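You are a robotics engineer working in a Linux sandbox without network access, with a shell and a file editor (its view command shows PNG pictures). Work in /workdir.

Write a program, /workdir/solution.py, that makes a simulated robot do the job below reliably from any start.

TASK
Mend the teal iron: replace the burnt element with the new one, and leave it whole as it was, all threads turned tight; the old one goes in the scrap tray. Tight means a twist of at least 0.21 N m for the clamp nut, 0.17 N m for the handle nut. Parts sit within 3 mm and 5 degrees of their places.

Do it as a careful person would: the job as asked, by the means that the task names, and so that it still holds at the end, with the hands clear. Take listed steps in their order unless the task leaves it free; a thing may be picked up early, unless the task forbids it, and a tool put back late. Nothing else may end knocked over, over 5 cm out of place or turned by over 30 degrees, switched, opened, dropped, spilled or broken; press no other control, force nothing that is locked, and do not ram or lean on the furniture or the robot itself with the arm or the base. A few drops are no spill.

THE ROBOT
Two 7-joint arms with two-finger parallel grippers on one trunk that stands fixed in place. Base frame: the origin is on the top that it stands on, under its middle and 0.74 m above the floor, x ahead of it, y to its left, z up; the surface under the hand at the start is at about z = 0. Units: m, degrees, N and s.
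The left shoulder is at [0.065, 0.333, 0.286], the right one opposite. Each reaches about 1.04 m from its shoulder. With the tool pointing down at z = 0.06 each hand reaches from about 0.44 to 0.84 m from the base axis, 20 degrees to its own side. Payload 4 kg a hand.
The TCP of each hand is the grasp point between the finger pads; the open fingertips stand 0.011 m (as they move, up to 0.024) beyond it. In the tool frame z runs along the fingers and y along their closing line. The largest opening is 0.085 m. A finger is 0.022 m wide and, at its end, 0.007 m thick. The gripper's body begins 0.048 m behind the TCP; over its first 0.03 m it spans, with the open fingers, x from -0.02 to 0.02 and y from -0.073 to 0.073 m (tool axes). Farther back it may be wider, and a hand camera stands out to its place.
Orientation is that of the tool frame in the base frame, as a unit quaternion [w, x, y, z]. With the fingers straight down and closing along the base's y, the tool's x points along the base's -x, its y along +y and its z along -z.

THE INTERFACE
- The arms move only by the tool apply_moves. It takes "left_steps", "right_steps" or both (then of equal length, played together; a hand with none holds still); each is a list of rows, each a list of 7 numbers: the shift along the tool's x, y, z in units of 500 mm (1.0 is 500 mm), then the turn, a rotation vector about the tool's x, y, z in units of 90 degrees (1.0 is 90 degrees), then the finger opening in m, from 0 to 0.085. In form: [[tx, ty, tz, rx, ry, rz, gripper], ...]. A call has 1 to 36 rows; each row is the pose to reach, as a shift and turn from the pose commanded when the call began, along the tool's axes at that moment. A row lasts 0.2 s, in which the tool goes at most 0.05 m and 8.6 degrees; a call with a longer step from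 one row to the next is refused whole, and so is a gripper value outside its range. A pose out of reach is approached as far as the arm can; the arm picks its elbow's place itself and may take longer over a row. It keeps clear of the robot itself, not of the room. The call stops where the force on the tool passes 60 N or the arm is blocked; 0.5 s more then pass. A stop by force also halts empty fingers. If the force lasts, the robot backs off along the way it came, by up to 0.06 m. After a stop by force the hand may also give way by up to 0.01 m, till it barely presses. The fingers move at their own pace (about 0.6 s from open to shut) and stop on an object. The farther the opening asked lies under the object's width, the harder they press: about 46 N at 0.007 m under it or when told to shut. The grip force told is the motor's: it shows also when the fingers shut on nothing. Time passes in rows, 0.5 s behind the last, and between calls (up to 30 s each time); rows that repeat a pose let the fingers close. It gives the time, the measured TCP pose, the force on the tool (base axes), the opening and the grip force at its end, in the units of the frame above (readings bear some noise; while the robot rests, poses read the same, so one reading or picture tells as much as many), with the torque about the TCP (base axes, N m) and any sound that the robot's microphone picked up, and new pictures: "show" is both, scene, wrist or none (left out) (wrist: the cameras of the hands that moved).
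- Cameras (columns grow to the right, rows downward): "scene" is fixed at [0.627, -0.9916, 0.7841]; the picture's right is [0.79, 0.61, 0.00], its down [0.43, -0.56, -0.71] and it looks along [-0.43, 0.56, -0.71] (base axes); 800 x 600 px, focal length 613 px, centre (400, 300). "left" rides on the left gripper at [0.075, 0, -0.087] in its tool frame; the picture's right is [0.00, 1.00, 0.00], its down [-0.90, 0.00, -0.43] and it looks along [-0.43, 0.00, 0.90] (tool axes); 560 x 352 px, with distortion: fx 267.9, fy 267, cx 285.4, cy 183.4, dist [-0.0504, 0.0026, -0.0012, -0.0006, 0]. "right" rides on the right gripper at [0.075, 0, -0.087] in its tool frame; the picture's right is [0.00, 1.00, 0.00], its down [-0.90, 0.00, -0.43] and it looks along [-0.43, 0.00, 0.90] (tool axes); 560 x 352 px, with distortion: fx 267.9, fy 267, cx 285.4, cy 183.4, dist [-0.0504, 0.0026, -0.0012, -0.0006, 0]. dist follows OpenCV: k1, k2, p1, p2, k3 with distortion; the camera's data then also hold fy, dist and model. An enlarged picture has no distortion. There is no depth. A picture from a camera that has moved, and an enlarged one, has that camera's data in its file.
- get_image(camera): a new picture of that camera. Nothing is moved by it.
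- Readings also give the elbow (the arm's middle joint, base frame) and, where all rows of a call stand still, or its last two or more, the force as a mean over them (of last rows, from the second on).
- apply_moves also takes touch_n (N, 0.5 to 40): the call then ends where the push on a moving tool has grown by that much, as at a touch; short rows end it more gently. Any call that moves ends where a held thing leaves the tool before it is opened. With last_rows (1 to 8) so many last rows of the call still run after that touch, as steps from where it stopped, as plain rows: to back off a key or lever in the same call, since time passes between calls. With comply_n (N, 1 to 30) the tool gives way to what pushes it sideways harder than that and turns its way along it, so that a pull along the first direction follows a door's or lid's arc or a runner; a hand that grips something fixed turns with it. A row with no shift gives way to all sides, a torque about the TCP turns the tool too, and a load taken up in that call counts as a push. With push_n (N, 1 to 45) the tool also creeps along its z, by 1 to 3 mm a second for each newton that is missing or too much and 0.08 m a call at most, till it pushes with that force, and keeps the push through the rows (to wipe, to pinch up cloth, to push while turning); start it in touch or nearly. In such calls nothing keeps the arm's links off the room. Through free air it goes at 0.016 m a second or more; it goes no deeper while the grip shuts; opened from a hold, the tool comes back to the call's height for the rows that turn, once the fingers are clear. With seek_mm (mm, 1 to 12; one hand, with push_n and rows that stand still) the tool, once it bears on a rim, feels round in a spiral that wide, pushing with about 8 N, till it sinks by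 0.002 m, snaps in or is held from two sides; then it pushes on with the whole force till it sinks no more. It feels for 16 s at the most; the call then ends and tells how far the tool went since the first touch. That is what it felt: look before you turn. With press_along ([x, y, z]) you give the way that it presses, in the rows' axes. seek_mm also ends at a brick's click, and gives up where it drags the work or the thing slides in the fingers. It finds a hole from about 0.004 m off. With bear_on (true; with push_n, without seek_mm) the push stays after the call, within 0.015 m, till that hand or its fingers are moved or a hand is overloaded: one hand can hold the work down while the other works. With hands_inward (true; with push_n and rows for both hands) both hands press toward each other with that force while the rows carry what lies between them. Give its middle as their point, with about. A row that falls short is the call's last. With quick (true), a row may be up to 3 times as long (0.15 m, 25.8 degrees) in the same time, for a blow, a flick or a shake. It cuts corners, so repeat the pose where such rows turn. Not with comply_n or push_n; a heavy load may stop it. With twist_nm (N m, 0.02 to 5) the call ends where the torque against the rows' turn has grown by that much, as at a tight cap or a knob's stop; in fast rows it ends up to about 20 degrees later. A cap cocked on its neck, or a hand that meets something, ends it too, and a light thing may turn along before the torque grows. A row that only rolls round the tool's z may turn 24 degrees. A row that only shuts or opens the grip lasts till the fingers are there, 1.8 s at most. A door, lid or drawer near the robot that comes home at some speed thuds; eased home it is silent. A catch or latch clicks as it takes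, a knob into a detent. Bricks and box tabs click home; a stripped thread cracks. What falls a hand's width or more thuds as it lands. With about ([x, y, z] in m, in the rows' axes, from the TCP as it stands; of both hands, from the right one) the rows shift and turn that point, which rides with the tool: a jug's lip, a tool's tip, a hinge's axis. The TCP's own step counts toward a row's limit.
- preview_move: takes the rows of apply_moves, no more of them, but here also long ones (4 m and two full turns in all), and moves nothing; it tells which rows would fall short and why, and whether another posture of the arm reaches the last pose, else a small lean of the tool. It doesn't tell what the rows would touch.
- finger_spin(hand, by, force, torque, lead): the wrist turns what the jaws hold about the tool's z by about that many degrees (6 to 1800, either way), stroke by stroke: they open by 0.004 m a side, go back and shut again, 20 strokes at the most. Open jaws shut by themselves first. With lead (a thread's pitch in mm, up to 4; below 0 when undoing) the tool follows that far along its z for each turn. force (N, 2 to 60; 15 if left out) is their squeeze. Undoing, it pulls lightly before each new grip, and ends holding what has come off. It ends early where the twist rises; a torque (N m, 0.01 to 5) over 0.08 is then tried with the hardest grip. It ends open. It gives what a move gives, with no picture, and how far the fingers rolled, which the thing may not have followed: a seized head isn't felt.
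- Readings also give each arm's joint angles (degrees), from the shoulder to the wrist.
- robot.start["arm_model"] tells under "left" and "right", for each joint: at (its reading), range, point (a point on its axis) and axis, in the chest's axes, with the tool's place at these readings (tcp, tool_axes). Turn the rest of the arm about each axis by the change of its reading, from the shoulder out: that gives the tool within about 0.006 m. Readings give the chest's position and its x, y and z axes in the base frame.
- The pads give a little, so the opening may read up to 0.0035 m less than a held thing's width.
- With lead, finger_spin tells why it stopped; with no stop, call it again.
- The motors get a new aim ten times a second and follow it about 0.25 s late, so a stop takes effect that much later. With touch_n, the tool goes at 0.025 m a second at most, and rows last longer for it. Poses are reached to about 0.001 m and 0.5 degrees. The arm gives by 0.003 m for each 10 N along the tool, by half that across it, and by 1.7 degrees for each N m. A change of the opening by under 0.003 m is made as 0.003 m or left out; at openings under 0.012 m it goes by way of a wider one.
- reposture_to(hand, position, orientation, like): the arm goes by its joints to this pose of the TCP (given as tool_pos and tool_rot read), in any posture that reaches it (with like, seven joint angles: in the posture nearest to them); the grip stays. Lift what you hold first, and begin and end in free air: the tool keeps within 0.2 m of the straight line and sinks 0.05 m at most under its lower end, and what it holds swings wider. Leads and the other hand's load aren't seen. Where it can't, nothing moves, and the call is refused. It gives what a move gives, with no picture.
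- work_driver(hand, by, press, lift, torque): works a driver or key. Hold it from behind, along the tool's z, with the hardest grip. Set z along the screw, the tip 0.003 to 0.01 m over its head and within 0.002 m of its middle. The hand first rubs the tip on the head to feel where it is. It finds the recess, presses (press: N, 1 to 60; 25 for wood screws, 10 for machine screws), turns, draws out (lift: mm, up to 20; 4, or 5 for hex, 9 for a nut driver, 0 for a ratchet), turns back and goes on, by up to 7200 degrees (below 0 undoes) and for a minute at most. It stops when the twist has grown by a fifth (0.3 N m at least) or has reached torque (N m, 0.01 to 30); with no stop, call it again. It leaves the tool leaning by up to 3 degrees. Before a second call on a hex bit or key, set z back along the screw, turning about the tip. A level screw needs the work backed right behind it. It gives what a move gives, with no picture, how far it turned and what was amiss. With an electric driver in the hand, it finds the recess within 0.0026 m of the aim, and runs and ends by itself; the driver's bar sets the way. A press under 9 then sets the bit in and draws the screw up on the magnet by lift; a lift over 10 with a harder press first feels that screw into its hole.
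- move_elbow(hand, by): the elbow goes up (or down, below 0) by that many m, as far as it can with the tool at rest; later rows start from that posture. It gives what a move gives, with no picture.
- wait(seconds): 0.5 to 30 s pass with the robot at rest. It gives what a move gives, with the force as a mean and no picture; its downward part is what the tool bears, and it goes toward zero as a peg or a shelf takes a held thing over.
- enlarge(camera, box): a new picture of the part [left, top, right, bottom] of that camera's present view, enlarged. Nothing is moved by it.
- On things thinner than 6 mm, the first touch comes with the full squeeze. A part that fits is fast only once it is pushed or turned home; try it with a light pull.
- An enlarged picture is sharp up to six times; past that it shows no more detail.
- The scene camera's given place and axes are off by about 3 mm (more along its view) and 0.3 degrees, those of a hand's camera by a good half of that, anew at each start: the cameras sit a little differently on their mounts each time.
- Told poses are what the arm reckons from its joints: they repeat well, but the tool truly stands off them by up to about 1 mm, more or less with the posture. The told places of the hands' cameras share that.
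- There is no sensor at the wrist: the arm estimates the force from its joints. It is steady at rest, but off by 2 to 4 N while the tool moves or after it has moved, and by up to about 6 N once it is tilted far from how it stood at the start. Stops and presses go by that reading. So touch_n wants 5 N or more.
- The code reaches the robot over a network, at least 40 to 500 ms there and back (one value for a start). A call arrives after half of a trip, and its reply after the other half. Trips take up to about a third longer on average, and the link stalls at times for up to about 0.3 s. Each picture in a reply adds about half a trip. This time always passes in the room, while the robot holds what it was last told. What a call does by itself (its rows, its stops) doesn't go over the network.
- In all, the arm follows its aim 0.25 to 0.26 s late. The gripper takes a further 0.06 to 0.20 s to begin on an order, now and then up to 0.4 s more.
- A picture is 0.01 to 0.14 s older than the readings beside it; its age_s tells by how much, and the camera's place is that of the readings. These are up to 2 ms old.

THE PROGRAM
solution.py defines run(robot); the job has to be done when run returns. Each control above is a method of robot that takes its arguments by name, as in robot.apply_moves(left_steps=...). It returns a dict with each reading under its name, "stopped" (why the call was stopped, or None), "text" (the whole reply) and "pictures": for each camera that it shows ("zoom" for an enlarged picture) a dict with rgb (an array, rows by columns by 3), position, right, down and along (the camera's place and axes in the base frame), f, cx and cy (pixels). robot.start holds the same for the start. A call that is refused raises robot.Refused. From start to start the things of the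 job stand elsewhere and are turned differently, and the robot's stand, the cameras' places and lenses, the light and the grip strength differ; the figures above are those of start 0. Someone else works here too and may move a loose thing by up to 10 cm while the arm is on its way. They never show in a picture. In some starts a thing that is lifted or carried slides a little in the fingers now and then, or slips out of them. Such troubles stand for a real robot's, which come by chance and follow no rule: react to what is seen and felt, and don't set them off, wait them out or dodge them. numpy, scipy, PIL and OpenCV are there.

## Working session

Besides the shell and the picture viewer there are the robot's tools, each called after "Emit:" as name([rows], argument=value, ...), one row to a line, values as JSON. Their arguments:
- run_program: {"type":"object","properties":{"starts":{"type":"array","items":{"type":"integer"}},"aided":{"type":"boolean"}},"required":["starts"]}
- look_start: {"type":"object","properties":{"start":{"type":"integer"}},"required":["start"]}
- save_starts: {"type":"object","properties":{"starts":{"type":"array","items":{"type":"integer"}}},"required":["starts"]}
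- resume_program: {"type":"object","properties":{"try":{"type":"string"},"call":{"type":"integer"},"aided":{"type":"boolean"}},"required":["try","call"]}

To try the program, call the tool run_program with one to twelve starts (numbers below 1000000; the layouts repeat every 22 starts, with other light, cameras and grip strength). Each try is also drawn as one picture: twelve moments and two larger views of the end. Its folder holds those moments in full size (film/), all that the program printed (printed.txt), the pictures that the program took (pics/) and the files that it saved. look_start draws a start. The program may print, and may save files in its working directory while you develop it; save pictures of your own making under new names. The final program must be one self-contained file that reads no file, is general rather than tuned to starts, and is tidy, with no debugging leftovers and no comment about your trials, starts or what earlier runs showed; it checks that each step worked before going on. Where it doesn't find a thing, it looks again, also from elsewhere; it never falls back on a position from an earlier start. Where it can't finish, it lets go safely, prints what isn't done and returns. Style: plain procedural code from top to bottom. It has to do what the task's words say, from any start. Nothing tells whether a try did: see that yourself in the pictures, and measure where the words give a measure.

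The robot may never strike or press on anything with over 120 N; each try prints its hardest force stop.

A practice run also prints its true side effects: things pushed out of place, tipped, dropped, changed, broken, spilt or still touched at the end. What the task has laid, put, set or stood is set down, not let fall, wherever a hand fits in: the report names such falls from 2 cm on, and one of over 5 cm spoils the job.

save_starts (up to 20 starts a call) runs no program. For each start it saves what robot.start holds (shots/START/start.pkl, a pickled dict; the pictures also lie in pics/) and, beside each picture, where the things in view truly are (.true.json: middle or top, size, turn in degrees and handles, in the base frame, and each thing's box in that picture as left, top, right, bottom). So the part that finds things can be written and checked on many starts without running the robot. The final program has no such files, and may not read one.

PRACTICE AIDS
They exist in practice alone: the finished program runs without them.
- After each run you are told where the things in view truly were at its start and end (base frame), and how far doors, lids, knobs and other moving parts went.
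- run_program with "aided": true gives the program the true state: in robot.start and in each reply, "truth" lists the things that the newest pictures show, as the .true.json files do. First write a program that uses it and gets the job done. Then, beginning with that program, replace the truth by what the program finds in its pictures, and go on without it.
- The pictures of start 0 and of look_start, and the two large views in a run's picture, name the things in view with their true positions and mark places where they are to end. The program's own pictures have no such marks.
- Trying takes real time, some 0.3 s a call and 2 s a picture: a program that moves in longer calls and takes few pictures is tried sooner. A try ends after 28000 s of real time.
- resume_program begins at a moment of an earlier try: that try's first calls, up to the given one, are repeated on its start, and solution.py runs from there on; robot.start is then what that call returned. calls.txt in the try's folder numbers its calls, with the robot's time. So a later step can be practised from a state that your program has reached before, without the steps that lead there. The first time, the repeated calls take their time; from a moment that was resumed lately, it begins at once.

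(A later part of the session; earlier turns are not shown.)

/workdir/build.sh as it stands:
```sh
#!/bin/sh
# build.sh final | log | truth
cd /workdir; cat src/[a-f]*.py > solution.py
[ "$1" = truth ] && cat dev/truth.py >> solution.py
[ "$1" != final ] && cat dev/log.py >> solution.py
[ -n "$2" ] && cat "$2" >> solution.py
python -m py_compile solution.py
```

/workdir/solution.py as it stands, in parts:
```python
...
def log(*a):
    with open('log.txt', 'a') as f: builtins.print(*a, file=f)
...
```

Emit:
run_program(starts=[163,200,206,207,210,216,217,218,204,208,213,214], aided=true)

```text
start 163: the program ran to its end; ended at 210 s after 64 calls; force stops 0; side effects: none; picture: runs/060_start163/film.png
truly, at the start (base frame, m): new element middle [0.311, -0.116, 0.012], turned 81.0 degrees; iron hood middle [0.2, -0.338, 0.039], turned 90.0 degrees; iron handle middle [0.2, -0.342, 0.091], turned 90.0 degrees; heat knob middle [0.2, -0.342, 0.069], turned 90.0 degrees; handle nut middle [0.2, -0.399, 0.127], turned 90.0 degrees; handle nut middle [0.2, -0.285, 0.127], turned 90.0 degrees; scrap tray top [0.215, -0.552, 0.004], turned 85.0 degrees; scrap tray middle [0.215, -0.552, 0.011], turned 85.0 degrees; cockerel latch middle [0.29, -0.74, 0.037], turned 90.0 degrees; blue reel middle [0.3, 0.08, 0.021], turned -90.0 degrees; soleplate middle [0.2, -0.33, 0.07], turned 90.0 degrees
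truly, at the end (base frame, m): new element middle [0.138, -0.132, 0.012], turned 170.0 degrees; iron hood middle [0.2, -0.338, 0.039], turned 90.0 degrees; iron handle middle [0.2, -0.342, 0.091], turned 90.0 degrees; heat knob middle [0.2, -0.342, 0.069], turned 90.0 degrees; handle nut middle [0.2, -0.399, 0.127], turned 90.0 degrees; handle nut middle [0.2, -0.285, 0.127], turned 90.0 degrees; scrap tray top [0.215, -0.552, 0.004], turned 85.0 degrees; reel pin middle [0.155, 0.015, 0.044], turned -90.0 degrees; reel pin middle [0.155, 0.065, 0.044], turned -90.0 degrees; soleplate middle [0.2, -0.33, 0.07], turned 90.0 degrees; yellow reel middle [0.225, 0.08, 0.021], turned -90.0 degrees; blue reel middle [0.3, 0.08, 0.021], turned -90.0 degrees; reel pin middle [0.155, 0.115, 0.044], turned -90.0 degrees; green reel middle [0.225, 0.155, 0.021], turned -90.0 degrees; reel pin middle [0.155, 0.165, 0.044], turned -90.0 degrees; red reel middle [0.3, 0.155, 0.021], turned -90.0 degrees
Stopped, as test over. Not done: take the rear nut off; take the front nut off; take the handle off; take the knob off; take the hood off; take the clamp nut off; take the plate off; scrap the burnt element; fit the new element; fit the plate; fit the clamp nut; fit the hood; fit the knob; fit the handle; fit the front nut; fit the rear nut.

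start 200: the program ran to its end; ended at 135 s after 48 calls; force stops 0; side effects: none; picture: runs/060_start200/film.png
truly, at the start (base frame, m): new element middle [0.178, -0.091, 0.012], turned 160.0 degrees; iron hood middle [0.2, -0.338, 0.039], turned 90.0 degrees; iron handle middle [0.2, -0.342, 0.091], turned 90.0 degrees; heat knob middle [0.2, -0.342, 0.069], turned 90.0 degrees; handle nut middle [0.2, -0.399, 0.127], turned 90.0 degrees; handle nut middle [0.2, -0.285, 0.127], turned 90.0 degrees; scrap tray top [0.223, -0.569, 0.004], turned 119.0 degrees; scrap tray middle [0.223, -0.569, 0.011], turned 119.0 degrees; cockerel latch middle [0.29, -0.74, 0.037], turned 90.0 degrees; soleplate middle [0.2, -0.33, 0.07], turned 90.0 degrees; blue reel middle [0.3, 0.08, 0.021], turned -90.0 degrees; red reel middle [0.3, 0.155, 0.021], turned -90.0 degrees
truly, at the end (base frame, m): new element middle [0.178, -0.091, 0.012], turned 160.0 degrees; iron hood middle [0.2, -0.338, 0.039], turned 90.0 degrees; iron handle middle [0.2, -0.342, 0.091], turned 90.0 degrees; heat knob middle [0.2, -0.342, 0.069], turned 90.0 degrees; handle nut middle [0.2, -0.399, 0.127], turned 90.0 degrees; handle nut middle [0.2, -0.285, 0.127], turned 90.0 degrees; scrap tray top [0.223, -0.569, 0.004], turned 119.0 degrees; reel pin middle [0.155, 0.015, 0.044], turned -90.0 degrees; reel pin middle [0.155, 0.065, 0.044], turned -90.0 degrees; soleplate middle [0.2, -0.33, 0.07], turned 90.0 degrees; yellow reel middle [0.225, 0.08, 0.021], turned -90.0 degrees; blue reel middle [0.3, 0.08, 0.021], turned -90.0 degrees; red reel middle [0.3, 0.155, 0.021], turned -90.0 degrees
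Stopped, as test over. Not done: take the rear nut off; take the front nut off; take the handle off; take the knob off; take the hood off; take the clamp nut off; take the plate off; scrap the burnt element; fit the new element; fit the plate; fit the clamp nut; fit the hood; fit the knob; fit the handle; fit the front nut; fit the rear nut.

start 206: the program ran to its end; ended at 278 s after 80 calls; force stops 0; side effects: none; picture: runs/060_start206/film.png
truly, at the start (base frame, m): new element middle [0.317, -0.077, 0.012], turned 52.0 degrees; iron hood middle [0.2, -0.338, 0.039], turned 90.0 degrees; iron handle middle [0.2, -0.342, 0.091], turned 90.0 degrees; heat knob middle [0.2, -0.342, 0.069], turned 90.0 degrees; handle nut middle [0.2, -0.399, 0.127], turned 90.0 degrees; handle nut middle [0.2, -0.285, 0.127], turned 90.0 degrees; cockerel latch middle [0.29, -0.74, 0.037], turned 90.0 degrees; blue reel middle [0.3, 0.08, 0.021], turned -90.0 degrees
truly, at the end (base frame, m): new element middle [0.138, -0.132, 0.012], turned 170.0 degrees; iron hood middle [0.2, -0.338, 0.039], turned 90.0 degrees; iron handle middle [0.2, -0.342, 0.091], turned 90.0 degrees; heat knob middle [0.2, -0.342, 0.069], turned 90.0 degrees; handle nut middle [0.2, -0.399, 0.127], turned 90.0 degrees; handle nut middle [0.2, -0.285, 0.127], turned 90.0 degrees; scrap tray top [0.153, -0.571, 0.004], turned 88.0 degrees; reel pin middle [0.155, 0.015, 0.044], turned -90.0 degrees; soleplate middle [0.2, -0.33, 0.07], turned 90.0 degrees; reel pin middle [0.155, 0.065, 0.044], turned -90.0 degrees; yellow reel middle [0.225, 0.08, 0.021], turned -90.0 degrees; blue reel middle [0.3, 0.08, 0.021], turned -90.0 degrees; reel pin middle [0.155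, 0.115, 0.044], turned -90.0 degrees; green reel middle [0.225, 0.155, 0.021], turned -90.0 degrees; reel pin middle [0.155, 0.165, 0.044], turned -90.0 degrees; red reel middle [0.3, 0.155, 0.021], turned -90.0 degrees
Trying again, as the fingers did not close on the new element.
Stopped, as test over. Not done: take the rear nut off; take the front nut off; take the handle off; take the knob off; take the hood off; take the clamp nut off; take the plate off; scrap the burnt element; fit the new element; fit the plate; fit the clamp nut; fit the hood; fit the knob; fit the handle; fit the front nut; fit the rear nut.

start 207: the program ran to its end; ended at 168 s after 56 calls; force stops 0; side effects: none; picture: runs/060_start207/film.png
truly, at the start (base frame, m): new element middle [0.311, -0.116, 0.012], turned 81.0 degrees; iron hood middle [0.2, -0.338, 0.039], turned 90.0 degrees; iron handle middle [0.2, -0.342, 0.091], turned 90.0 degrees; heat knob middle [0.2, -0.342, 0.069], turned 90.0 degrees; handle nut middle [0.2, -0.399, 0.127], turned 90.0 degrees; handle nut middle [0.2, -0.285, 0.127], turned 90.0 degrees; scrap tray top [0.215, -0.552, 0.004], turned 85.0 degrees; blue reel middle [0.3, 0.08, 0.021], turned -90.0 degrees; scrap tray middle [0.215, -0.552, 0.011], turned 85.0 degrees; yellow reel middle [0.225, 0.08, 0.021], turned -90.0 degrees; red reel middle [0.3, 0.155, 0.021], turned -90.0 degrees; cockerel latch middle [0.29, -0.74, 0.037], turned 90.0 degrees; soleplate middle [0.2, -0.331, 0.07], turned 90.0 degrees; reel pin middle [0.155, 0.015, 0.044], turned -90.0 degrees; reel pin middle [0.155, 0.065, 0.044], turned -90.0 degrees
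truly, at the end (base frame, m): new element middle [0.138, -0.131, 0.012], turned 170.0 degrees; iron hood middle [0.2, -0.338, 0.039], turned 90.0 degrees; iron handle middle [0.2, -0.342, 0.091], turned 90.0 degrees; heat knob middle [0.2, -0.342, 0.069], turned 90.0 degrees; handle nut middle [0.2, -0.399, 0.127], turned 90.0 degrees; handle nut middle [0.2, -0.285, 0.127], turned 90.0 degrees; scrap tray top [0.215, -0.552, 0.004], turned 85.0 degrees; reel pin middle [0.155, 0.015, 0.044], turned -90.0 degrees; soleplate middle [0.2, -0.331, 0.07], turned 90.0 degrees; reel pin middle [0.155, 0.065, 0.044], turned -90.0 degrees; yellow reel middle [0.225, 0.08, 0.021], turned -90.0 degrees; blue reel middle [0.3, 0.08, 0.021], turned -90.0 degrees; reel pin middle [0.155, 0.115, 0.044], turned -90.0 degrees; green reel middle [0.225, 0.155, 0.021], turned -90.0 degrees; reel pin middle [0.155, 0.165, 0.044], turned -90.0 degrees; red reel middle [0.3, 0.155, 0.021], turned -90.0 degrees
Stopped, as test over. Not done: take the rear nut off; take the front nut off; take the handle off; take the knob off; take the hood off; take the clamp nut off; take the plate off; scrap the burnt element; fit the new element; fit the plate; fit the clamp nut; fit the hood; fit the knob; fit the handle; fit the front nut; fit the rear nut.

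start 210: the program ran to its end; ended at 115 s after 43 calls; force stops 0; side effects: none; picture: runs/060_start210/film.png
truly, at the start (base frame, m): new element middle [0.206, -0.036, 0.012], turned -150.0 degrees; iron hood middle [0.2, -0.288, 0.039], turned 90.0 degrees; iron handle middle [0.2, -0.292, 0.091], turned 90.0 degrees; heat knob middle [0.2, -0.292, 0.069], turned 90.0 degrees; handle nut middle [0.2, -0.349, 0.127], turned 90.0 degrees; handle nut middle [0.2, -0.235, 0.127], turned 90.0 degrees; scrap tray top [0.178, -0.506, 0.004], turned 73.0 degrees; cockerel latch middle [0.29, -0.69, 0.037], turned 90.0 degrees; blue reel middle [0.3, 0.13, 0.021], turned -90.0 degrees; scrap tray middle [0.178, -0.506, 0.011], turned 73.0 degrees; soleplate middle [0.2, -0.28, 0.07], turned 90.0 degrees
truly, at the end (base frame, m): new element middle [0.206, -0.036, 0.012], turned -150.0 degrees; iron hood middle [0.2, -0.288, 0.039], turned 90.0 degrees; iron handle middle [0.2, -0.292, 0.091], turned 90.0 degrees; heat knob middle [0.2, -0.292, 0.069], turned 90.0 degrees; handle nut middle [0.2, -0.349, 0.127], turned 90.0 degrees; handle nut middle [0.2, -0.235, 0.127], turned 90.0 degrees; scrap tray top [0.178, -0.506, 0.004], turned 73.0 degrees; reel pin middle [0.155, 0.065, 0.044], turned -90.0 degrees; reel pin middle [0.155, 0.115, 0.044], turned -90.0 degrees; soleplate middle [0.2, -0.28, 0.07], turned 90.0 degrees; yellow reel middle [0.225, 0.13, 0.021], turned -90.0 degrees; blue reel middle [0.3, 0.13, 0.021], turned -90.0 degrees; reel pin middle [0.155, 0.165, 0.044], turned -90.0 degrees; green reel middle [0.225, 0.205, 0.021], turned -90.0 degrees; red reel middle [0.3, 0.205, 0.021], turned -90.0 degrees
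Stopped, as test over. Not done: take the rear nut off; take the front nut off; take the handle off; take the knob off; take the hood off; take the clamp nut off; take the plate off; scrap the burnt element; fit the new element; fit the plate; fit the clamp nut; fit the hood; fit the knob; fit the handle; fit the front nut; fit the rear nut.

start 216: the program ran to its end; ended at 145 s after 47 calls; force stops 0; side effects: none; picture: runs/060_start216/film.png
truly, at the start (base frame, m): new element middle [0.185, 0.045, 0.012], turned -177.0 degrees; iron hood middle [0.2, -0.238, 0.039], turned 90.0 degrees; iron handle middle [0.2, -0.242, 0.091], turned 90.0 degrees; heat knob middle [0.2, -0.242, 0.069], turned 90.0 degrees; handle nut middle [0.2, -0.299, 0.127], turned 90.0 degrees; handle nut middle [0.2, -0.185, 0.127], turned 90.0 degrees; cockerel latch middle [0.29, -0.64, 0.037], turned 90.0 degrees; scrap tray middle [0.225, -0.49, 0.011], turned 104.0 degrees; blue reel middle [0.3, 0.18, 0.021], turned -90.0 degrees
truly, at the end (base frame, m): new element middle [0.185, 0.045, 0.012], turned -177.0 degrees; iron hood middle [0.2, -0.238, 0.039], turned 90.0 degrees; iron handle middle [0.2, -0.242, 0.091], turned 90.0 degrees; heat knob middle [0.2, -0.242, 0.069], turned 90.0 degrees; handle nut middle [0.2, -0.299, 0.127], turned 90.0 degrees; handle nut middle [0.2, -0.185, 0.127], turned 90.0 degrees; scrap tray top [0.225, -0.49, 0.004], turned 104.0 degrees; reel pin middle [0.155, 0.115, 0.044], turned -90.0 degrees; reel pin middle [0.155, 0.165, 0.044], turned -90.0 degrees; yellow reel middle [0.225, 0.18, 0.021], turned -90.0 degrees; blue reel middle [0.3, 0.18, 0.021], turned -90.0 degrees; reel pin middle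 [0.155, 0.215, 0.044], turned -90.0 degrees; soleplate middle [0.2, -0.23, 0.07], turned 90.0 degrees; green reel middle [0.225, 0.255, 0.021], turned -90.0 degrees; red reel middle [0.3, 0.255, 0.021], turned -90.0 degrees; reel pin middle [0.155, 0.265, 0.044], turned -90.0 degrees
Stopped, as test over. Not done: take the rear nut off; take the front nut off; take the handle off; take the knob off; take the hood off; take the clamp nut off; take the plate off; scrap the burnt element; fit the new element; fit the plate; fit the clamp nut; fit the hood; fit the knob; fit the handle; fit the front nut; fit the rear nut.

start 217: the program ran to its end; ended at 113 s after 43 calls; force stops 0; side effects: none; picture: runs/060_start217/film.png
truly, at the start (base frame, m): new element middle [0.212, -0.02, 0.012], turned -180.0 degrees; iron hood middle [0.2, -0.288, 0.039], turned 90.0 degrees; iron handle middle [0.2, -0.292, 0.091], turned 90.0 degrees; heat knob middle [0.2, -0.292, 0.069], turned 90.0 degrees; handle nut middle [0.2, -0.349, 0.127], turned 90.0 degrees; handle nut middle [0.2, -0.235, 0.127], turned 90.0 degrees; scrap tray top [0.162, -0.549, 0.004], turned 85.0 degrees; cockerel latch middle [0.29, -0.69, 0.037], turned 90.0 degrees; hinge pin middle [0.29, -0.77, 0.012], turned 90.0 degrees; draught damper middle [0.29, -0.854, 0.029], turned 90.0 degrees; brass nut middle [0.19, -0.68, 0.007], turned -90.0 degrees; brass nut middle [0.19, -0.75, 0.007], turned -90.0 degrees; scrap tray middle [0.162, -0.549, 0.011], turned 85.0 degrees; blue reel middle [0.3, 0.13, 0.021], turned -90.0 degrees; grip pillar middle [0.12, -0.68, 0.023], turned -90.0 degrees; red reel middle [0.3, 0.205, 0.021], turned -90.0 degrees
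truly, at the end (base frame, m): new element middle [0.212, -0.02, 0.012], turned -180.0 degrees; iron hood middle [0.2, -0.288, 0.039], turned 90.0 degrees; iron handle middle [0.2, -0.292, 0.091], turned 90.0 degrees; heat knob middle [0.2, -0.292, 0.069], turned 90.0 degrees; handle nut middle [0.2, -0.349, 0.127], turned 90.0 degrees; handle nut middle [0.2, -0.235, 0.127], turned 90.0 degrees; scrap tray top [0.162, -0.549, 0.004], turned 85.0 degrees; reel pin middle [0.155, 0.065, 0.044], turned -90.0 degrees; reel pin middle [0.155, 0.115, 0.044], turned -90.0 degrees; soleplate middle [0.2, -0.281, 0.07], turned 90.0 degrees; yellow reel middle [0.225, 0.13, 0.021], turned -90.0 degrees; blue reel middle [0.3, 0.13, 0.021], turned -90.0 degrees; reel pin middle [0.155, 0.165, 0.044], turned -90.0 degrees; green reel middle [0.225, 0.205, 0.021], turned -90.0 degrees; red reel middle [0.3, 0.205, 0.021], turned -90.0 degrees; reel pin middle [0.155, 0.215, 0.044], turned -90.0 degrees
Stopped, as test over. Not done: take the rear nut off; take the front nut off; take the handle off; take the knob off; take the hood off; take the clamp nut off; take the plate off; scrap the burnt element; fit the new element; fit the plate; fit the clamp nut; fit the hood; fit the knob; fit the handle; fit the front nut; fit the rear nut.

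start 218: the program ran to its end; ended at 115 s after 43 calls; force stops 0; side effects: none; picture: runs/060_start218/film.png
truly, at the start (base frame, m): new element middle [0.205, -0.082, 0.012], turned 166.0 degrees; iron hood middle [0.2, -0.288, 0.039], turned 90.0 degrees; iron handle middle [0.2, -0.292, 0.091], turned 90.0 degrees; heat knob middle [0.2, -0.292, 0.069], turned 90.0 degrees; handle nut middle [0.2, -0.349, 0.127], turned 90.0 degrees; handle nut middle [0.2, -0.235, 0.127], turned 90.0 degrees; scrap tray top [0.221, -0.511, 0.004], turned 106.0 degrees; cockerel latch middle [0.29, -0.69, 0.037], turned 90.0 degrees; scrap tray middle [0.221, -0.511, 0.011], turned 106.0 degrees; blue reel middle [0.3, 0.13, 0.021], turned -90.0 degrees; soleplate middle [0.2, -0.28, 0.07], turned 90.0 degrees; hinge pin middle [0.291, -0.77, 0.012], turned 90.0 degrees
truly, at the end (base frame, m): new element middle [0.205, -0.082, 0.012], turned 166.0 degrees; iron hood middle [0.2, -0.288, 0.039], turned 90.0 degrees; iron handle middle [0.2, -0.292, 0.091], turned 90.0 degrees; heat knob middle [0.2, -0.292, 0.069], turned 90.0 degrees; handle nut middle [0.2, -0.349, 0.127], turned 90.0 degrees; handle nut middle [0.2, -0.235, 0.127], turned 90.0 degrees; scrap tray top [0.221, -0.511, 0.004], turned 106.0 degrees; reel pin middle [0.155, 0.065, 0.044], turned -90.0 degrees; soleplate middle [0.2, -0.28, 0.07], turned 90.0 degrees; blue reel middle [0.3, 0.13, 0.021], turned -90.0 degrees; red reel middle [0.3, 0.205, 0.021], turned -90.0 degrees
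Stopped, as test over. Not done: take the rear nut off; take the front nut off; take the handle off; take the knob off; take the hood off; take the clamp nut off; take the plate off; scrap the burnt element; fit the new element; fit the plate; fit the clamp nut; fit the hood; fit the knob; fit the handle; fit the front nut; fit the rear nut.

start 204: the program ran to its end; ended at 123 s after 51 calls; force stops 0; side effects: none; picture: runs/060_start204/film.png
truly, at the start (base frame, m): new element middle [0.213, -0.284, 0.012], turned -112.0 degrees; iron hood middle [0.15, -0.538, 0.039], turned 90.0 degrees; iron handle middle [0.15, -0.542, 0.091], turned 90.0 degrees; heat knob middle [0.15, -0.542, 0.069], turned 90.0 degrees; handle nut middle [0.15, -0.599, 0.127], turned 90.0 degrees; handle nut middle [0.15, -0.485, 0.127], turned 90.0 degrees; scrap tray top [0.079, -0.77, 0.004], turned 102.0 degrees; scrap tray middle [0.079, -0.77, 0.011], turned 102.0 degrees; soleplate middle [0.15, -0.531, 0.07], turned 90.0 degrees; leaflet middle [-0.187, -0.542, 0.133], turned 88.0 degrees; grip pillar middle [0.07, -0.93, 0.023], turned -90.0 degrees; brass nut middle [0.14, -0.93, 0.007], turned -90.0 degrees; cockerel latch middle [0.24, -0.94, 0.037], turned 90.0 degrees; wooden grip middle [-0.015, -0.965, 0.012], turned 90.0 degrees; red reel middle [0.25, -0.045, 0.021], turned -90.0 degrees; grip pillar middle [0.07, -1.0, 0.023], turned -90.0 degrees
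truly, at the end (base frame, m): new element middle [0.213, -0.284, 0.012], turned -112.0 degrees; iron hood middle [0.15, -0.538, 0.039], turned 90.0 degrees; iron handle middle [0.15, -0.542, 0.091], turned 90.0 degrees; heat knob middle [0.15, -0.542, 0.069], turned 90.0 degrees; handle nut middle [0.15, -0.599, 0.127], turned 90.0 degrees; handle nut middle [0.15, -0.485, 0.127], turned 90.0 degrees; scrap tray top [0.079, -0.77, 0.004], turned 102.0 degrees; reel pin middle [0.105, -0.185, 0.044], turned -90.0 degrees; blue reel middle [0.25, -0.12, 0.021], turned -90.0 degrees; yellow reel middle [0.175, -0.12, 0.021], turned -90.0 degrees; reel pin middle [0.105, -0.135, 0.044], turned -90.0 degrees; reel pin middle [0.105, -0.085, 0.044], turned -90.0 degrees; red reel middle [0.25, -0.045, 0.021], turned -90.0 degrees; green reel middle [0.175, -0.045, 0.021], turned -90.0 degrees; reel pin middle [0.105, -0.035, 0.044], turned -90.0 degrees; soleplate middle [0.15, -0.531, 0.07], turned 90.0 degrees
Stopped, as test over. Not done: take the rear nut off; take the front nut off; take the handle off; take the knob off; take the hood off; take the clamp nut off; take the plate off; scrap the burnt element; fit the new element; fit the plate; fit the clamp nut; fit the hood; fit the knob; fit the handle; fit the front nut; fit the rear nut.

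start 208: the program ran to its end; ended at 208 s after 70 calls; force stops 0; side effects: none; picture: runs/060_start208/film.png
truly, at the start (base frame, m): new element middle [0.198, -0.267, 0.012], turned 83.0 degrees; iron hood middle [0.15, -0.538, 0.039], turned 90.0 degrees; iron handle middle [0.15, -0.542, 0.091], turned 90.0 degrees; heat knob middle [0.15, -0.542, 0.069], turned 90.0 degrees; handle nut middle [0.15, -0.599, 0.127], turned 90.0 degrees; handle nut middle [0.15, -0.485, 0.127], turned 90.0 degrees; scrap tray top [0.142, -0.782, 0.004], turned 82.0 degrees; grip pillar middle [0.07, -0.93, 0.023], turned -90.0 degrees; scrap tray middle [0.142, -0.782, 0.011], turned 82.0 degrees; brass nut middle [0.14, -0.93, 0.007], turned -90.0 degrees; cockerel latch middle [0.24, -0.94, 0.037], turned 90.0 degrees; wooden grip middle [-0.015, -0.965, 0.012], turned 90.0 degrees; grip pillar middle [0.07, -1.0, 0.023], turned -90.0 degrees; brass nut middle [0.14, -1.0, 0.007], turned -90.0 degrees; soleplate middle [0.15, -0.531, 0.07], turned 90.0 degrees; hinge pin middle [0.24, -1.02, 0.012], turned 90.0 degrees
truly, at the end (base frame, m): new element middle [0.0, -0.528, 0.012], turned 90.0 degrees; iron hood middle [0.15, -0.538, 0.039], turned 90.0 degrees; iron handle middle [0.15, -0.542, 0.091], turned 90.0 degrees; heat knob middle [0.15, -0.542, 0.069], turned 90.0 degrees; handle nut middle [0.15, -0.599, 0.127], turned 90.0 degrees; handle nut middle [0.15, -0.485, 0.127], turned 90.0 degrees; scrap tray top [0.142, -0.782, 0.004], turned 82.0 degrees; soleplate middle [0.15, -0.531, 0.07], turned 90.0 degrees; leaflet middle [-0.168, -0.426, 0.133], turned 78.0 degrees; scrap tray middle [0.142, -0.782, 0.011], turned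 82.0 degrees; grip pillar middle [0.07, -0.93, 0.023], turned -90.0 degrees; brass nut middle [0.14, -0.93, 0.007], turned -90.0 degrees; wooden grip middle [-0.015, -0.965, 0.012], turned 90.0 degrees; grip pillar middle [0.07, -1.0, 0.023], turned -90.0 degrees; cockerel latch middle [0.24, -0.94, 0.037], turned 90.0 degrees; brass nut middle [0.14, -1.0, 0.007], turned -90.0 degrees
Stopped, as test over. Not done: take the rear nut off; take the front nut off; take the handle off; take the knob off; take the hood off; take the clamp nut off; take the plate off; scrap the burnt element; fit the new element; fit the plate; fit the clamp nut; fit the hood; fit the knob; fit the handle; fit the front nut; fit the rear nut.

start 213: the program ran to its end; ended at 139 s after 53 calls; force stops 0; side effects: none; picture: runs/060_start213/film.png
truly, at the start (base frame, m): new element middle [0.233, -0.271, 0.012], turned -151.0 degrees; iron hood middle [0.15, -0.538, 0.039], turned 90.0 degrees; iron handle middle [0.15, -0.542, 0.091], turned 90.0 degrees; heat knob middle [0.15, -0.542, 0.069], turned 90.0 degrees; handle nut middle [0.15, -0.599, 0.127], turned 90.0 degrees; handle nut middle [0.15, -0.485, 0.127], turned 90.0 degrees; scrap tray top [0.193, -0.788, 0.004], turned 86.0 degrees; soleplate middle [0.15, -0.53, 0.07], turned 90.0 degrees; leaflet middle [-0.177, -0.546, 0.133], turned 100.0 degrees; scrap tray middle [0.193, -0.788, 0.011], turned 86.0 degrees; red reel middle [0.25, -0.045, 0.021], turned -90.0 degrees; yellow bobbin middle [0.26, 0.025, 0.006], turned -90.0 degrees; blue reel middle [0.25, -0.12, 0.021], turned -90.0 degrees; grip pillar middle [0.07, -0.93, 0.023], turned -90.0 degrees; brass nut middle [0.14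, -0.93, 0.007], turned -90.0 degrees; cockerel latch middle [0.24, -0.94, 0.037], turned 90.0 degrees
truly, at the end (base frame, m): new element middle [0.233, -0.271, 0.012], turned -151.0 degrees; iron hood middle [0.15, -0.538, 0.039], turned 90.0 degrees; iron handle middle [0.15, -0.542, 0.091], turned 90.0 degrees; heat knob middle [0.15, -0.542, 0.069], turned 90.0 degrees; handle nut middle [0.15, -0.599, 0.127], turned 90.0 degrees; handle nut middle [0.15, -0.485, 0.127], turned 90.0 degrees; scrap tray top [0.193, -0.788, 0.004], turned 86.0 degrees; reel pin middle [0.105, -0.185, 0.044], turned -90.0 degrees; blue reel middle [0.25, -0.12, 0.021], turned -90.0 degrees; yellow reel middle [0.175, -0.12, 0.021], turned -90.0 degrees; reel pin middle [0.105, -0.135, 0.044], turned -90.0 degrees; reel pin middle [0.105, -0.085, 0.044], turned -90.0 degrees; red reel middle [0.25, -0.045, 0.021], turned -90.0 degrees; green reel middle [0.175, -0.045, 0.021], turned -90.0 degrees; reel pin middle [0.105, -0.035, 0.044], turned -90.0 degrees; soleplate middle [0.15, -0.53, 0.07], turned 90.0 degrees
Stopped, as test over. Not done: take the rear nut off; take the front nut off; take the handle off; take the knob off; take the hood off; take the clamp nut off; take the plate off; scrap the burnt element; fit the new element; fit the plate; fit the clamp nut; fit the hood; fit the knob; fit the handle; fit the front nut; fit the rear nut.

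start 214: the program ran to its end; ended at 216 s after 75 calls; force stops 0; side effects: none; picture: runs/060_start214/film.png
truly, at the start (base frame, m): new element middle [0.243, -0.248, 0.012], turned 17.0 degrees; iron hood middle [0.15, -0.538, 0.039], turned 90.0 degrees; iron handle middle [0.15, -0.542, 0.091], turned 90.0 degrees; heat knob middle [0.15, -0.542, 0.069], turned 90.0 degrees; handle nut middle [0.15, -0.599, 0.127], turned 90.0 degrees; handle nut middle [0.15, -0.485, 0.127], turned 90.0 degrees; scrap tray top [0.152, -0.799, 0.004], turned 112.0 degrees; soleplate middle [0.15, -0.531, 0.07], turned 90.0 degrees; scrap tray middle [0.152, -0.799, 0.011], turned 112.0 degrees; red reel middle [0.25, -0.045, 0.021], turned -90.0 degrees; blue reel middle [0.25, -0.12, 0.021], turned -90.0 degrees; yellow bobbin middle [0.26, 0.025, 0.006], turned -90.0 degrees; grip pillar middle [0.07, -0.93, 0.023], turned -90.0 degrees
truly, at the end (base frame, m): new element middle [-0.008, -0.701, 0.012], turned 69.0 degrees; iron hood middle [0.15, -0.538, 0.039], turned 90.0 degrees; iron handle middle [0.15, -0.542, 0.091], turned 90.0 degrees; heat knob middle [0.15, -0.542, 0.069], turned 90.0 degrees; handle nut middle [0.15, -0.599, 0.127], turned 90.0 degrees; handle nut middle [0.15, -0.485, 0.127], turned 90.0 degrees; scrap tray top [0.152, -0.799, 0.004], turned 112.0 degrees; soleplate middle [0.15, -0.531, 0.07], turned 90.0 degrees; scrap tray middle [0.152, -0.799, 0.011], turned 112.0 degrees; leaflet middle [-0.185, -0.421, 0.133], turned 97.0 degrees; grip pillar middle [0.07, -0.93, 0.023], turned -90.0 degrees; brass nut middle [0.14, -0.93, 0.007], turned -90.0 degrees; wooden grip middle [-0.015, -0.965, 0.012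], turned 90.0 degrees; cockerel latch middle [0.24, -0.94, 0.037], turned 90.0 degrees; grip pillar middle [0.07, -1.0, 0.023], turned -90.0 degrees
Stopped, as test over. Not done: take the rear nut off; take the front nut off; take the handle off; take the knob off; take the hood off; take the clamp nut off; take the plate off; scrap the burnt element; fit the new element; fit the plate; fit the clamp nut; fit the hood; fit the knob; fit the handle; fit the front nut; fit the rear nut.
```

```bash
cd /workdir; grep -c REFUSED runs/060_*/log.txt; grep -H "SURVEY OK\|Traceback" runs/060_*/log.txt | cut -c1-250; sed -n 22,60p runs/060_start163/log.txt | cut -c1-240; for f in runs/060_*/log.txt; do echo $f; grep "@@ calibrate" $f | sed 's/scores \[[^]]*\]//' | cut -c1-200; done
```

```text
runs/060_start163/log.txt:0
runs/060_start200/log.txt:0
runs/060_start204/log.txt:1
runs/060_start206/log.txt:0
runs/060_start207/log.txt:0
runs/060_start208/log.txt:0
runs/060_start210/log.txt:0
runs/060_start213/log.txt:0
runs/060_start214/log.txt:0
runs/060_start216/log.txt:0
runs/060_start217/log.txt:0
runs/060_start218/log.txt:0
runs/060_start163/log.txt:SURVEY OK [72.0, 32.8, 0.2, 87.8, 0.1, 59.3, -62.1] [-68.4, -0.3, 11.7, 55.3, 0.0, 100.1, -0.2] ['clamp nut', 'front nut', 'handle', 'hood', 'knob', 'plate', 'rear nut']
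runs/060_start200/log.txt:SURVEY OK [73.6, 25.9, -1.2, 77.4, 10.9, 74.2, -77.6] [-65.1, -0.4, 14.6, 55.4, 0.3, 100.1, -0.1] ['clamp nut', 'front nut', 'handle', 'hood', 'knob', 'plate', 'rear nut']
runs/060_start204/log.txt:SURVEY OK [70.7, 50.1, 1.6, 36.5, -5.6, 92.4, -100.1] [2.9, 0.5, -17.5, 54.5, 0.5, 100.1, -0.3] ['clamp nut', 'front nut', 'handle', 'hood', 'knob', 'plate', 'rear nut']
runs/060_start206/log.txt:SURVEY OK [75.2, 32.8, 5.4, 87.8, -3.3, 59.5, -59.3] [-68.5, -0.3, 11.6, 55.2, -0.2, 100.1, 0.3] ['clamp nut', 'front nut', 'handle', 'hood', 'knob', 'plate', 'rear nut']
runs/060_start207/log.txt:SURVEY OK [71.6, 33.0, -0.2, 87.5, 0.2, 59.5, -61.5] [-68.3, -0.1, 11.7, 55.0, 0.0, 100.3, -0.2] ['clamp nut', 'front nut', 'handle', 'hood', 'knob', 'plate', 'rear nut']
runs/060_start208/log.txt:SURVEY OK [21.1, 0.1, 1.1, 54.9, 0.0, 100.1, -0.2] [-22.0, 22.2, 64.7, 130.1, 11.1, 43.1, -103.2] ['clamp nut', 'front nut', 'handle', 'hood', 'knob', 'plate', 'rear nut']
runs/060_start210/log.txt:SURVEY OK [71.8, 19.7, -1.6, 87.1, 11.3, 70.8, -76.9] [-71.2, -0.2, 8.8, 55.2, 0.0, 100.0, -0.2] ['clamp nut', 'front nut', 'handle', 'hood', 'knob', 'plate', 'rear nut']
runs/060_start213/log.txt:SURVEY OK [69.9, 50.0, -1.6, 36.8, -3.2, 92.4, -101.0] [4.1, 0.6, -16.2, 54.3, 0.2, 100.3, -0.1] ['clamp nut', 'front nut', 'handle', 'hood', 'knob', 'plate', 'rear nut']
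runs/060_start214/log.txt:SURVEY OK [15.2, 0.2, -5.0, 54.7, 0.2, 100.1, -0.2] [-102.2, 12.8, -1.1, 96.8, -3.3, 80.6, 162.2] ['clamp nut', 'front nut', 'handle', 'hood', 'knob', 'plate', 'rear nut']
runs/060_start216/log.txt:SURVEY OK [70.0, 14.0, -1.0, 95.1, 11.1, 73.2, -104.3] [-69.3, -0.2, 10.6, 55.1, 0.1, 100.2, -0.1] ['clamp nut', 'front nut', 'handle', 'hood', 'knob', 'plate', 'rear nut']
runs/060_start217/log.txt:SURVEY OK [71.7, 19.6, -1.8, 87.3, 11.6, 70.5, -77.1] [-70.3, -0.2, 9.4, 55.1, 0.3, 100.1, -0.4] ['clamp nut', 'front nut', 'handle', 'hood', 'knob', 'plate', 'rear nut']
runs/060_start218/log.txt:SURVEY OK [71.5, 19.4, -1.7, 87.5, 11.3, 70.3, -76.7] [-71.5, 0.1, 8.3, 54.8, 0.2, 100.4, -0.3] ['clamp nut', 'front nut', 'handle', 'hood', 'knob', 'plate', 'rear nut']
30 [97] l apply1  p[0.1991, -0.3416, 0.2222] a[-30.1, -0.0, 179.9] F[0.1, 2.1, -0.4] T-0.2 w0.0852 q[78, 63, 2, 16, -2, 100, -48]  
32 [104] l repos0 {'like': [78.0, 63.0, 2.0, 16.0, -2.0, 101.0, -143.0]} p[0.1987, -0.3411, 0.221] a[65.6, 0.1, 180.1] F[0.7, 2.5, -0.8] T-0.06 w0.0852 q[79, 63, 5, 17, -5, 100, -143]  
34 [108] l repos0 {'like': [79.0, 63.0, 5.0, 17.0, -5.0, 100.0, -86.0]} p[0.1983, -0.3408, 0.2208] a[8.6, 0.2, 180.0] F[1.2, 0.9, -0.6] T-0.33 w0.0852 q[79, 63, 6, 17, -6, 100, -86]  
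36 [113] l repos0 {'like': [79.0, 63.0, 6.0, 17.0, -6.0, 100.0, -29.0]} p[0.1985, -0.3404, 0.2205] a[-48.4, 0.2, 180.1] F[0.7, 1.6, 1.0] T-0.21 w0.0852 q[79, 63, 4, 17, -4, 100, -29]  
@@ calibrate sole #15 4s None scores [0.7, 0.7, 0.67, 0.7, 0.59, 0.59, 0.42, 0.59, 0.59, 0.57, 0.44, 0.59] [ 0.2001 -0.3412  0.     90.1745  0.      0.    ] moved 1.4 err [ 0.1 -0.2  0. ] yaw 0.2 tilt 0 [ 0.7867  0.4869 -3.6391]
38 [119] l repos0 {'like': [-10.0, 0.0, 0.0, 55.0, 0.0, 100.0, 0.0]} p[0.4419, 0.3966, 0.6067] a[10.3, -24.8, 179.7] F[3.9, 1.3, -0.8] T-0.27 w0.0852 q[-4, 0, 6, 55, 0, 100, 0]  
39 [122] r repos0 {'like': [-55.0, -7.0, 0.0, 118.0, 7.0, 61.0, -38.0]} p[0.2011, -0.5865, 0.2869] a[-89.8, -10.6, 180.0] F[-1.1, -2.1, 0.4] T0.02 w0.0852 q[-54, -7, 1, 118, 7, 60, -38]  
40 [123] r apply1  p[0.2008, -0.5869, 0.2871] a[-89.8, -10.6, 180.0] F[-1.2, -2.0, 0.5] T0.01 w0.0852 q[-54, -7, 1, 118, 7, 60, -38]  
@@ locate tray #18 3s None scores [0.82, 0.82, 0.82, 0.82, 0.84, 0.84] [ 0.213  -0.5516  0.     -4.8837  0.      0.    ] moved 104.5 err [-2.   0.4 -0. ] yaw 0.1 tilt None
44 [132] r repos0 {'like': [-80.0, 0.0, 0.0, 55.0, 0.0, 100.0, 0.0]} p[0.1279, -0.7122, 0.606] a[-80.3, -24.8, 180.2] F[1.4, -2.0, -0.4] T0.01 w0.0852 q[-68, 0, 12, 55, 0, 100, 0]  
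45 [136] l repos0 {'like': [75.0, 26.0, -0.0, 78.0, 11.0, 74.0, -77.0]} p[0.2449, -0.1417, 0.2872] a[0.2, -10.7, 180.0] F[4.0, 2.8, -1.0] T-0.27 w0.0852 q[74, 26, -1, 78, 11, 74, -78]  
46 [137] l apply1  p[0.2454, -0.1415, 0.287] a[0.2, -10.6, 180.0] F[3.9, 2.7, -1.0] T-0.27 w0.0852 q[74, 26, -1, 78, 11, 74, -78]  
@@ locate new element #21 11s None scores [0.64, 0.61, 0.72, 0.68, 0.63, 0.63, 0.58, 0.71, 0.57, 0.46, 0.5, 0.54] [ 0.3106 -0.1174  0.     81.465   0.      0.    ] moved 122.4 err [-0.1  1.1 -0.5] yaw 0.5 tilt 0
## [137] keep_spots
   -> 36.5s False
## [137] attempt new element
## [137] approach new element
50 [181] l repos0 {'like': [53.0, 45.0, -25.0, 69.0, 19.0, 70.0, 21.0]} p[0.2995, -0.1932, 0.1703] a[-98.4, -0.1, 180.2] F[0.5, 2.7, 0.3] T-0.19 w0.0852 q[53, 45, -26, 69, 19, 70, 20]  
51 [182] l apply1  p[0.2994, -0.1933, 0.1701] a[-98.4, -0.1, 180.2] F[0.7, 2.8, 0.4] T-0.19 w0.0504 q[53, 45, -26, 69, 19, 70, 20]  
@@ sighted new element #22 0s True scores [0.67] [ 0.3111 -0.1169  0.     81.4245  0.      0.    ] moved 0.8 err [ 0.5  1.6 -0.5] yaw 0.4 tilt 0
53 [184] l apply1  p[0.2994, -0.1932, 0.1701] a[-98.4, -0.1, 180.2] F[0.5, 3.0, 0.5] T-0.19 w0.0504 q[53, 45, -26, 69, 19, 70, 20]  
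54 [191] l apply8 {'touch_n': 6} p[0.2999, -0.1925, 0.0273] a[-98.4, -0.1, 180.2] F[1.5, 1.9, 2.3] T-0.14 w0.0504 q[54, 55, -22, 77, 23, 52, 17]  
55 [192] l apply1  p[0.3, -0.1924, 0.0274] a[-98.4, -0.1, 180.2] F[1.5, 2.0, 1.7] T-0.05 w0.036 q[54, 55, -22, 77, 23, 52, 17]  
## [192] lift new element
56 [195] l apply3 {'touch_n': 10} p[0.2995, -0.1932, 0.0743] a[-98.4, -0.2, 180.3] F[0.6, -0.1, -2.5] T-0.18 w0.036 q[53, 51, -23, 76, 22, 57, 18]  
57 [199] l apply14  p[0.2148, -0.1444, 0.0752] a[-10.1, -0.2, 180.0] F[2.8, 0.0, 0.3] T-0.12 w0.036 q[72, 41, 0, 94, 0, 45, -62]  
@@ check_hold new element #23 1s False scores [0.45, 0.49, 0.5, 0.5, 0.52] [  0.1409  -0.131    0.0487 169.3854   0.2283  -0.0202] moved 250.9 err [ 0.4 -0.6  1.2] yaw -0.6 tilt 0
59 [201] l apply1  p[0.2149, -0.1444, 0.0748] a[-9.8, -0.2, 180.0] F[3.0, 0.6, 0.2] T-0.13 w0.036 q[72, 41, 0, 94, 0, 45, -62]  
## [201] lay_down new element left
60 [203] l apply2 {'touch_n': 6} p[0.2153, -0.1441, 0.0391] a[-9.8, -0.2, 180.1] F[1.5, 1.7, 1.8] T-0.16 w0.036 q[72, 44, 0, 95, 0, 41, -62]  
61 [206] l apply10 {'touch_n': 6} p[0.2153, -0.1448, 0.0277] a[-9.8, -0.2, 180.1] F[1.9, 1.7, 1.2] T-0.11 w0.036 q[72, 46, 0, 95, 0, 39, -62] row 9 (left hand): TOUCH 
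62 [207] l apply1  p[0.2153, -0.1448, 0.0276] a[-9.8, -0.2, 180.1] F[2.0, 1.7, 0.5] T-0.11 w0.0496 q[72, 46, 0, 95, 0, 39, -62]  
63 [209] l apply8  p[0.2153, -0.1442, 0.17] a[-9.8, -0.2, 180.0] F[0.9, 1.4, -1.0] T-0.33 w0.0496 q[72, 33, 0, 88, 0, 59, -62]  
@@ sighted new element #24 0s True scores [0.65] [  0.14    -0.1316   0.     170.3905   0.       0.    ] moved 0.6 err [-0.4  0.8 -0.5] yaw 0.4 tilt 0
## [209] keep_spots
   -> 24.0s True
SURVEY OK [72.0, 32.8, 0.2, 87.8, 0.1, 59.3, -62.1] [-68.4, -0.3, 11.7, 55.3, 0.0, 100.1, -0.2] ['clamp nut', 'front nut', 'handle', 'hood', 'knob', 'plate', 'rear nut']
>> PRINT Stopped, as test over. Not done: take the rear nut off; take the front nut off; take the handle off; take the knob off; take the hood off; take the clamp nut off; take the plate off; scrap the burnt element; fit the new element; fi
## [209] free_hands
runs/060_start163/log.txt
@@ calibrate sole #8 3s None  [ 0.1989 -0.3416  0.     90.0691  0.      0.    ] moved 5.4 err [-1.1 -0.6  0. ] yaw 0.1 tilt 0 [ 0.9765 -1.6504 -1.7471]
@@ calibrate sole #15 4s None  [ 0.2001 -0.3412  0.     90.1745  0.      0.    ] moved 1.4 err [ 0.1 -0.2  0. ] yaw 0.2 tilt 0 [ 0.7867  0.4869 -3.6391]
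runs/060_start200/log.txt
@@ calibrate sole #8 3s None  [ 0.2004 -0.3425  0.     90.08    0.      0.    ] moved 6.4 err [ 0.4 -1.5  0. ] yaw 0.1 tilt 0 [ 0.9258  0.5347 -0.8428]
@@ calibrate sole #16 4s None  [ 0.2004 -0.3422  0.     89.9926  0.      0.    ] moved 0.3 err [ 0.4 -1.2  0. ] yaw -0.0 tilt 0 [ 0.6302  0.409  -0.1196]
runs/060_start204/log.txt
@@ calibrate sole #8 3s None  [ 0.1505 -0.541   0.     90.0984  0.      0.    ] moved 2.4 err [0.5 1.  0. ] yaw 0.1 tilt 0 [0.059  0.1787 1.2831]
@@ calibrate sole #15 4s None  [ 0.1503 -0.5422  0.     89.8272  0.      0.    ] moved 1.3 err [ 0.4 -0.2  0. ] yaw -0.2 tilt 0 [ 2.0635  0.5075 -3.0834]
runs/060_start206/log.txt
@@ calibrate sole #8 3s None  [ 0.2006 -0.3417  0.     90.0012  0.      0.    ] moved 1.9 err [ 0.6 -0.7  0. ] yaw 0.0 tilt 0 [-3.1326 -0.8911  0.5351]
@@ calibrate sole #17 4s None  [ 0.2002 -0.3416  0.     90.1808  0.      0.    ] moved 0.6 err [ 0.2 -0.6 -0. ] yaw 0.2 tilt 0 [ 0.2587 -1.1289 -3.1701]
runs/060_start207/log.txt
@@ calibrate sole #8 3s None  [ 0.2016 -0.3426  0.     89.9077  0.      0.    ] moved 4.3 err [ 1.6 -0.6  0. ] yaw -0.1 tilt 0 [-1.7986 -0.6418  1.1332]
@@ calibrate sole #13 2s None  [ 0.2003 -0.3419  0.     89.9835  0.      0.    ] moved 1.6 err [ 0.3  0.1 -0. ] yaw -0.0 tilt 0 [-0.7532  1.2275 -0.7037]
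runs/060_start208/log.txt
@@ calibrate sole #10 3s None  [ 0.1494 -0.5404  0.     89.8619  0.      0.    ] moved 5.6 err [-0.6  1.6 -0. ] yaw -0.1 tilt 0 [-1.7924 -0.5324  1.9143]
@@ calibrate sole #17 3s None  [ 0.1504 -0.5406  0.     89.8292  0.      0.    ] moved 1.1 err [0.4 1.4 0. ] yaw -0.2 tilt 0 [ 0.3135 -1.1855 -1.0869]
runs/060_start210/log.txt
@@ calibrate sole #9 3s None  [ 0.2006 -0.2923  0.     90.1588  0.      0.    ] moved 3.7 err [ 0.6 -1.3  0. ] yaw 0.2 tilt 0 [-0.3278  1.8433  0.1835]
@@ calibrate sole #14 2s None  [ 0.2    -0.2917  0.     90.0222  0.      0.    ] moved 1.0 err [-0.  -0.7  0. ] yaw 0.0 tilt 0 [ 2.9811  2.0225 -3.2014]
runs/060_start213/log.txt
@@ calibrate sole #9 3s None  [ 0.1516 -0.5401  0.     90.1227  0.      0.    ] moved 6.7 err [1.6 0.9 0. ] yaw 0.1 tilt 0 [ 0.3316 -0.9396 -4.8854]
@@ calibrate sole #16 3s None  [ 0.1497 -0.5406  0.     90.1337  0.      0.    ] moved 2.0 err [-0.3  0.4  0. ] yaw 0.1 tilt 0 [-0.6095 -0.7949  2.2089]
runs/060_start214/log.txt
@@ calibrate sole #9 3s None  [ 0.1505 -0.5401  0.     89.8605  0.      0.    ] moved 8.7 err [ 0.5  1.9 -0. ] yaw -0.1 tilt 0 [ 0.0259  1.0018 -1.7744]
@@ calibrate sole #16 3s None  [ 0.1511 -0.5414  0.     90.0828  0.      0.    ] moved 1.6 err [1.  0.6 0. ] yaw 0.1 tilt 0 [-5.5021 -0.0097  5.0997]
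runs/060_start216/log.txt
@@ calibrate sole #9 3s None  [ 0.1995 -0.2423  0.     89.9941  0.      0.    ] moved 2.9 err [-0.5 -1.3  0. ] yaw -0.0 tilt 0 [-0.0163  1.1224  1.8158]
@@ calibrate sole #16 3s None  [ 0.2    -0.242   0.     90.0515  0.      0.    ] moved 0.7 err [ 0. -1.  0.] yaw 0.1 tilt 0 [-2.2708 -0.8645  0.3213]
runs/060_start217/log.txt
@@ calibrate sole #9 3s None  [ 0.1989 -0.2917  0.     89.831   0.      0.    ] moved 6.8 err [-1.1  0.3  0. ] yaw -0.2 tilt 0 [-4.6629  0.2798  2.3092]
@@ calibrate sole #14 2s None  [ 0.2001 -0.292   0.     90.0214  0.      0.    ] moved 1.4 err [ 0.1  0.  -0. ] yaw 0.0 tilt 0 [-1.7122  0.8241 -1.416 ]
runs/060_start218/log.txt
@@ calibrate sole #9 3s None  [ 0.2008 -0.2907  0.     89.7185  0.      0.    ] moved 3.4 err [0.8 0.3 0. ] yaw -0.3 tilt 0 [-1.0247  1.9176  0.4869]
@@ calibrate sole #14 2s None  [ 0.2002 -0.2915  0.     89.951   0.      0.    ] moved 1.1 err [ 0.2 -0.5  0. ] yaw -0.0 tilt 0 [-0.9143  0.7044 -1.1043]
```

```bash
cd /workdir; ./build.sh final; cp solution.py /tmp/final_v4.py; diff /tmp/final_v3.py solution.py; grep -c "log(" solution.py
```

```text
1019c1019,1021
<     if np.abs(joints(hand) - ARM[hand]['rest']).max() > 0.2:
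---
>     """Put an arm out of the way, unless its hand and elbow are there; the angles of an upright arm don't tell that."""
>     T, points, _ = forward(hand, np.array([joints(hand), ARM[hand]['rest']]))
>     if max(apart(*T), np.linalg.norm(points[0, 3] - points[1, 3])) > 0.04:
0
```

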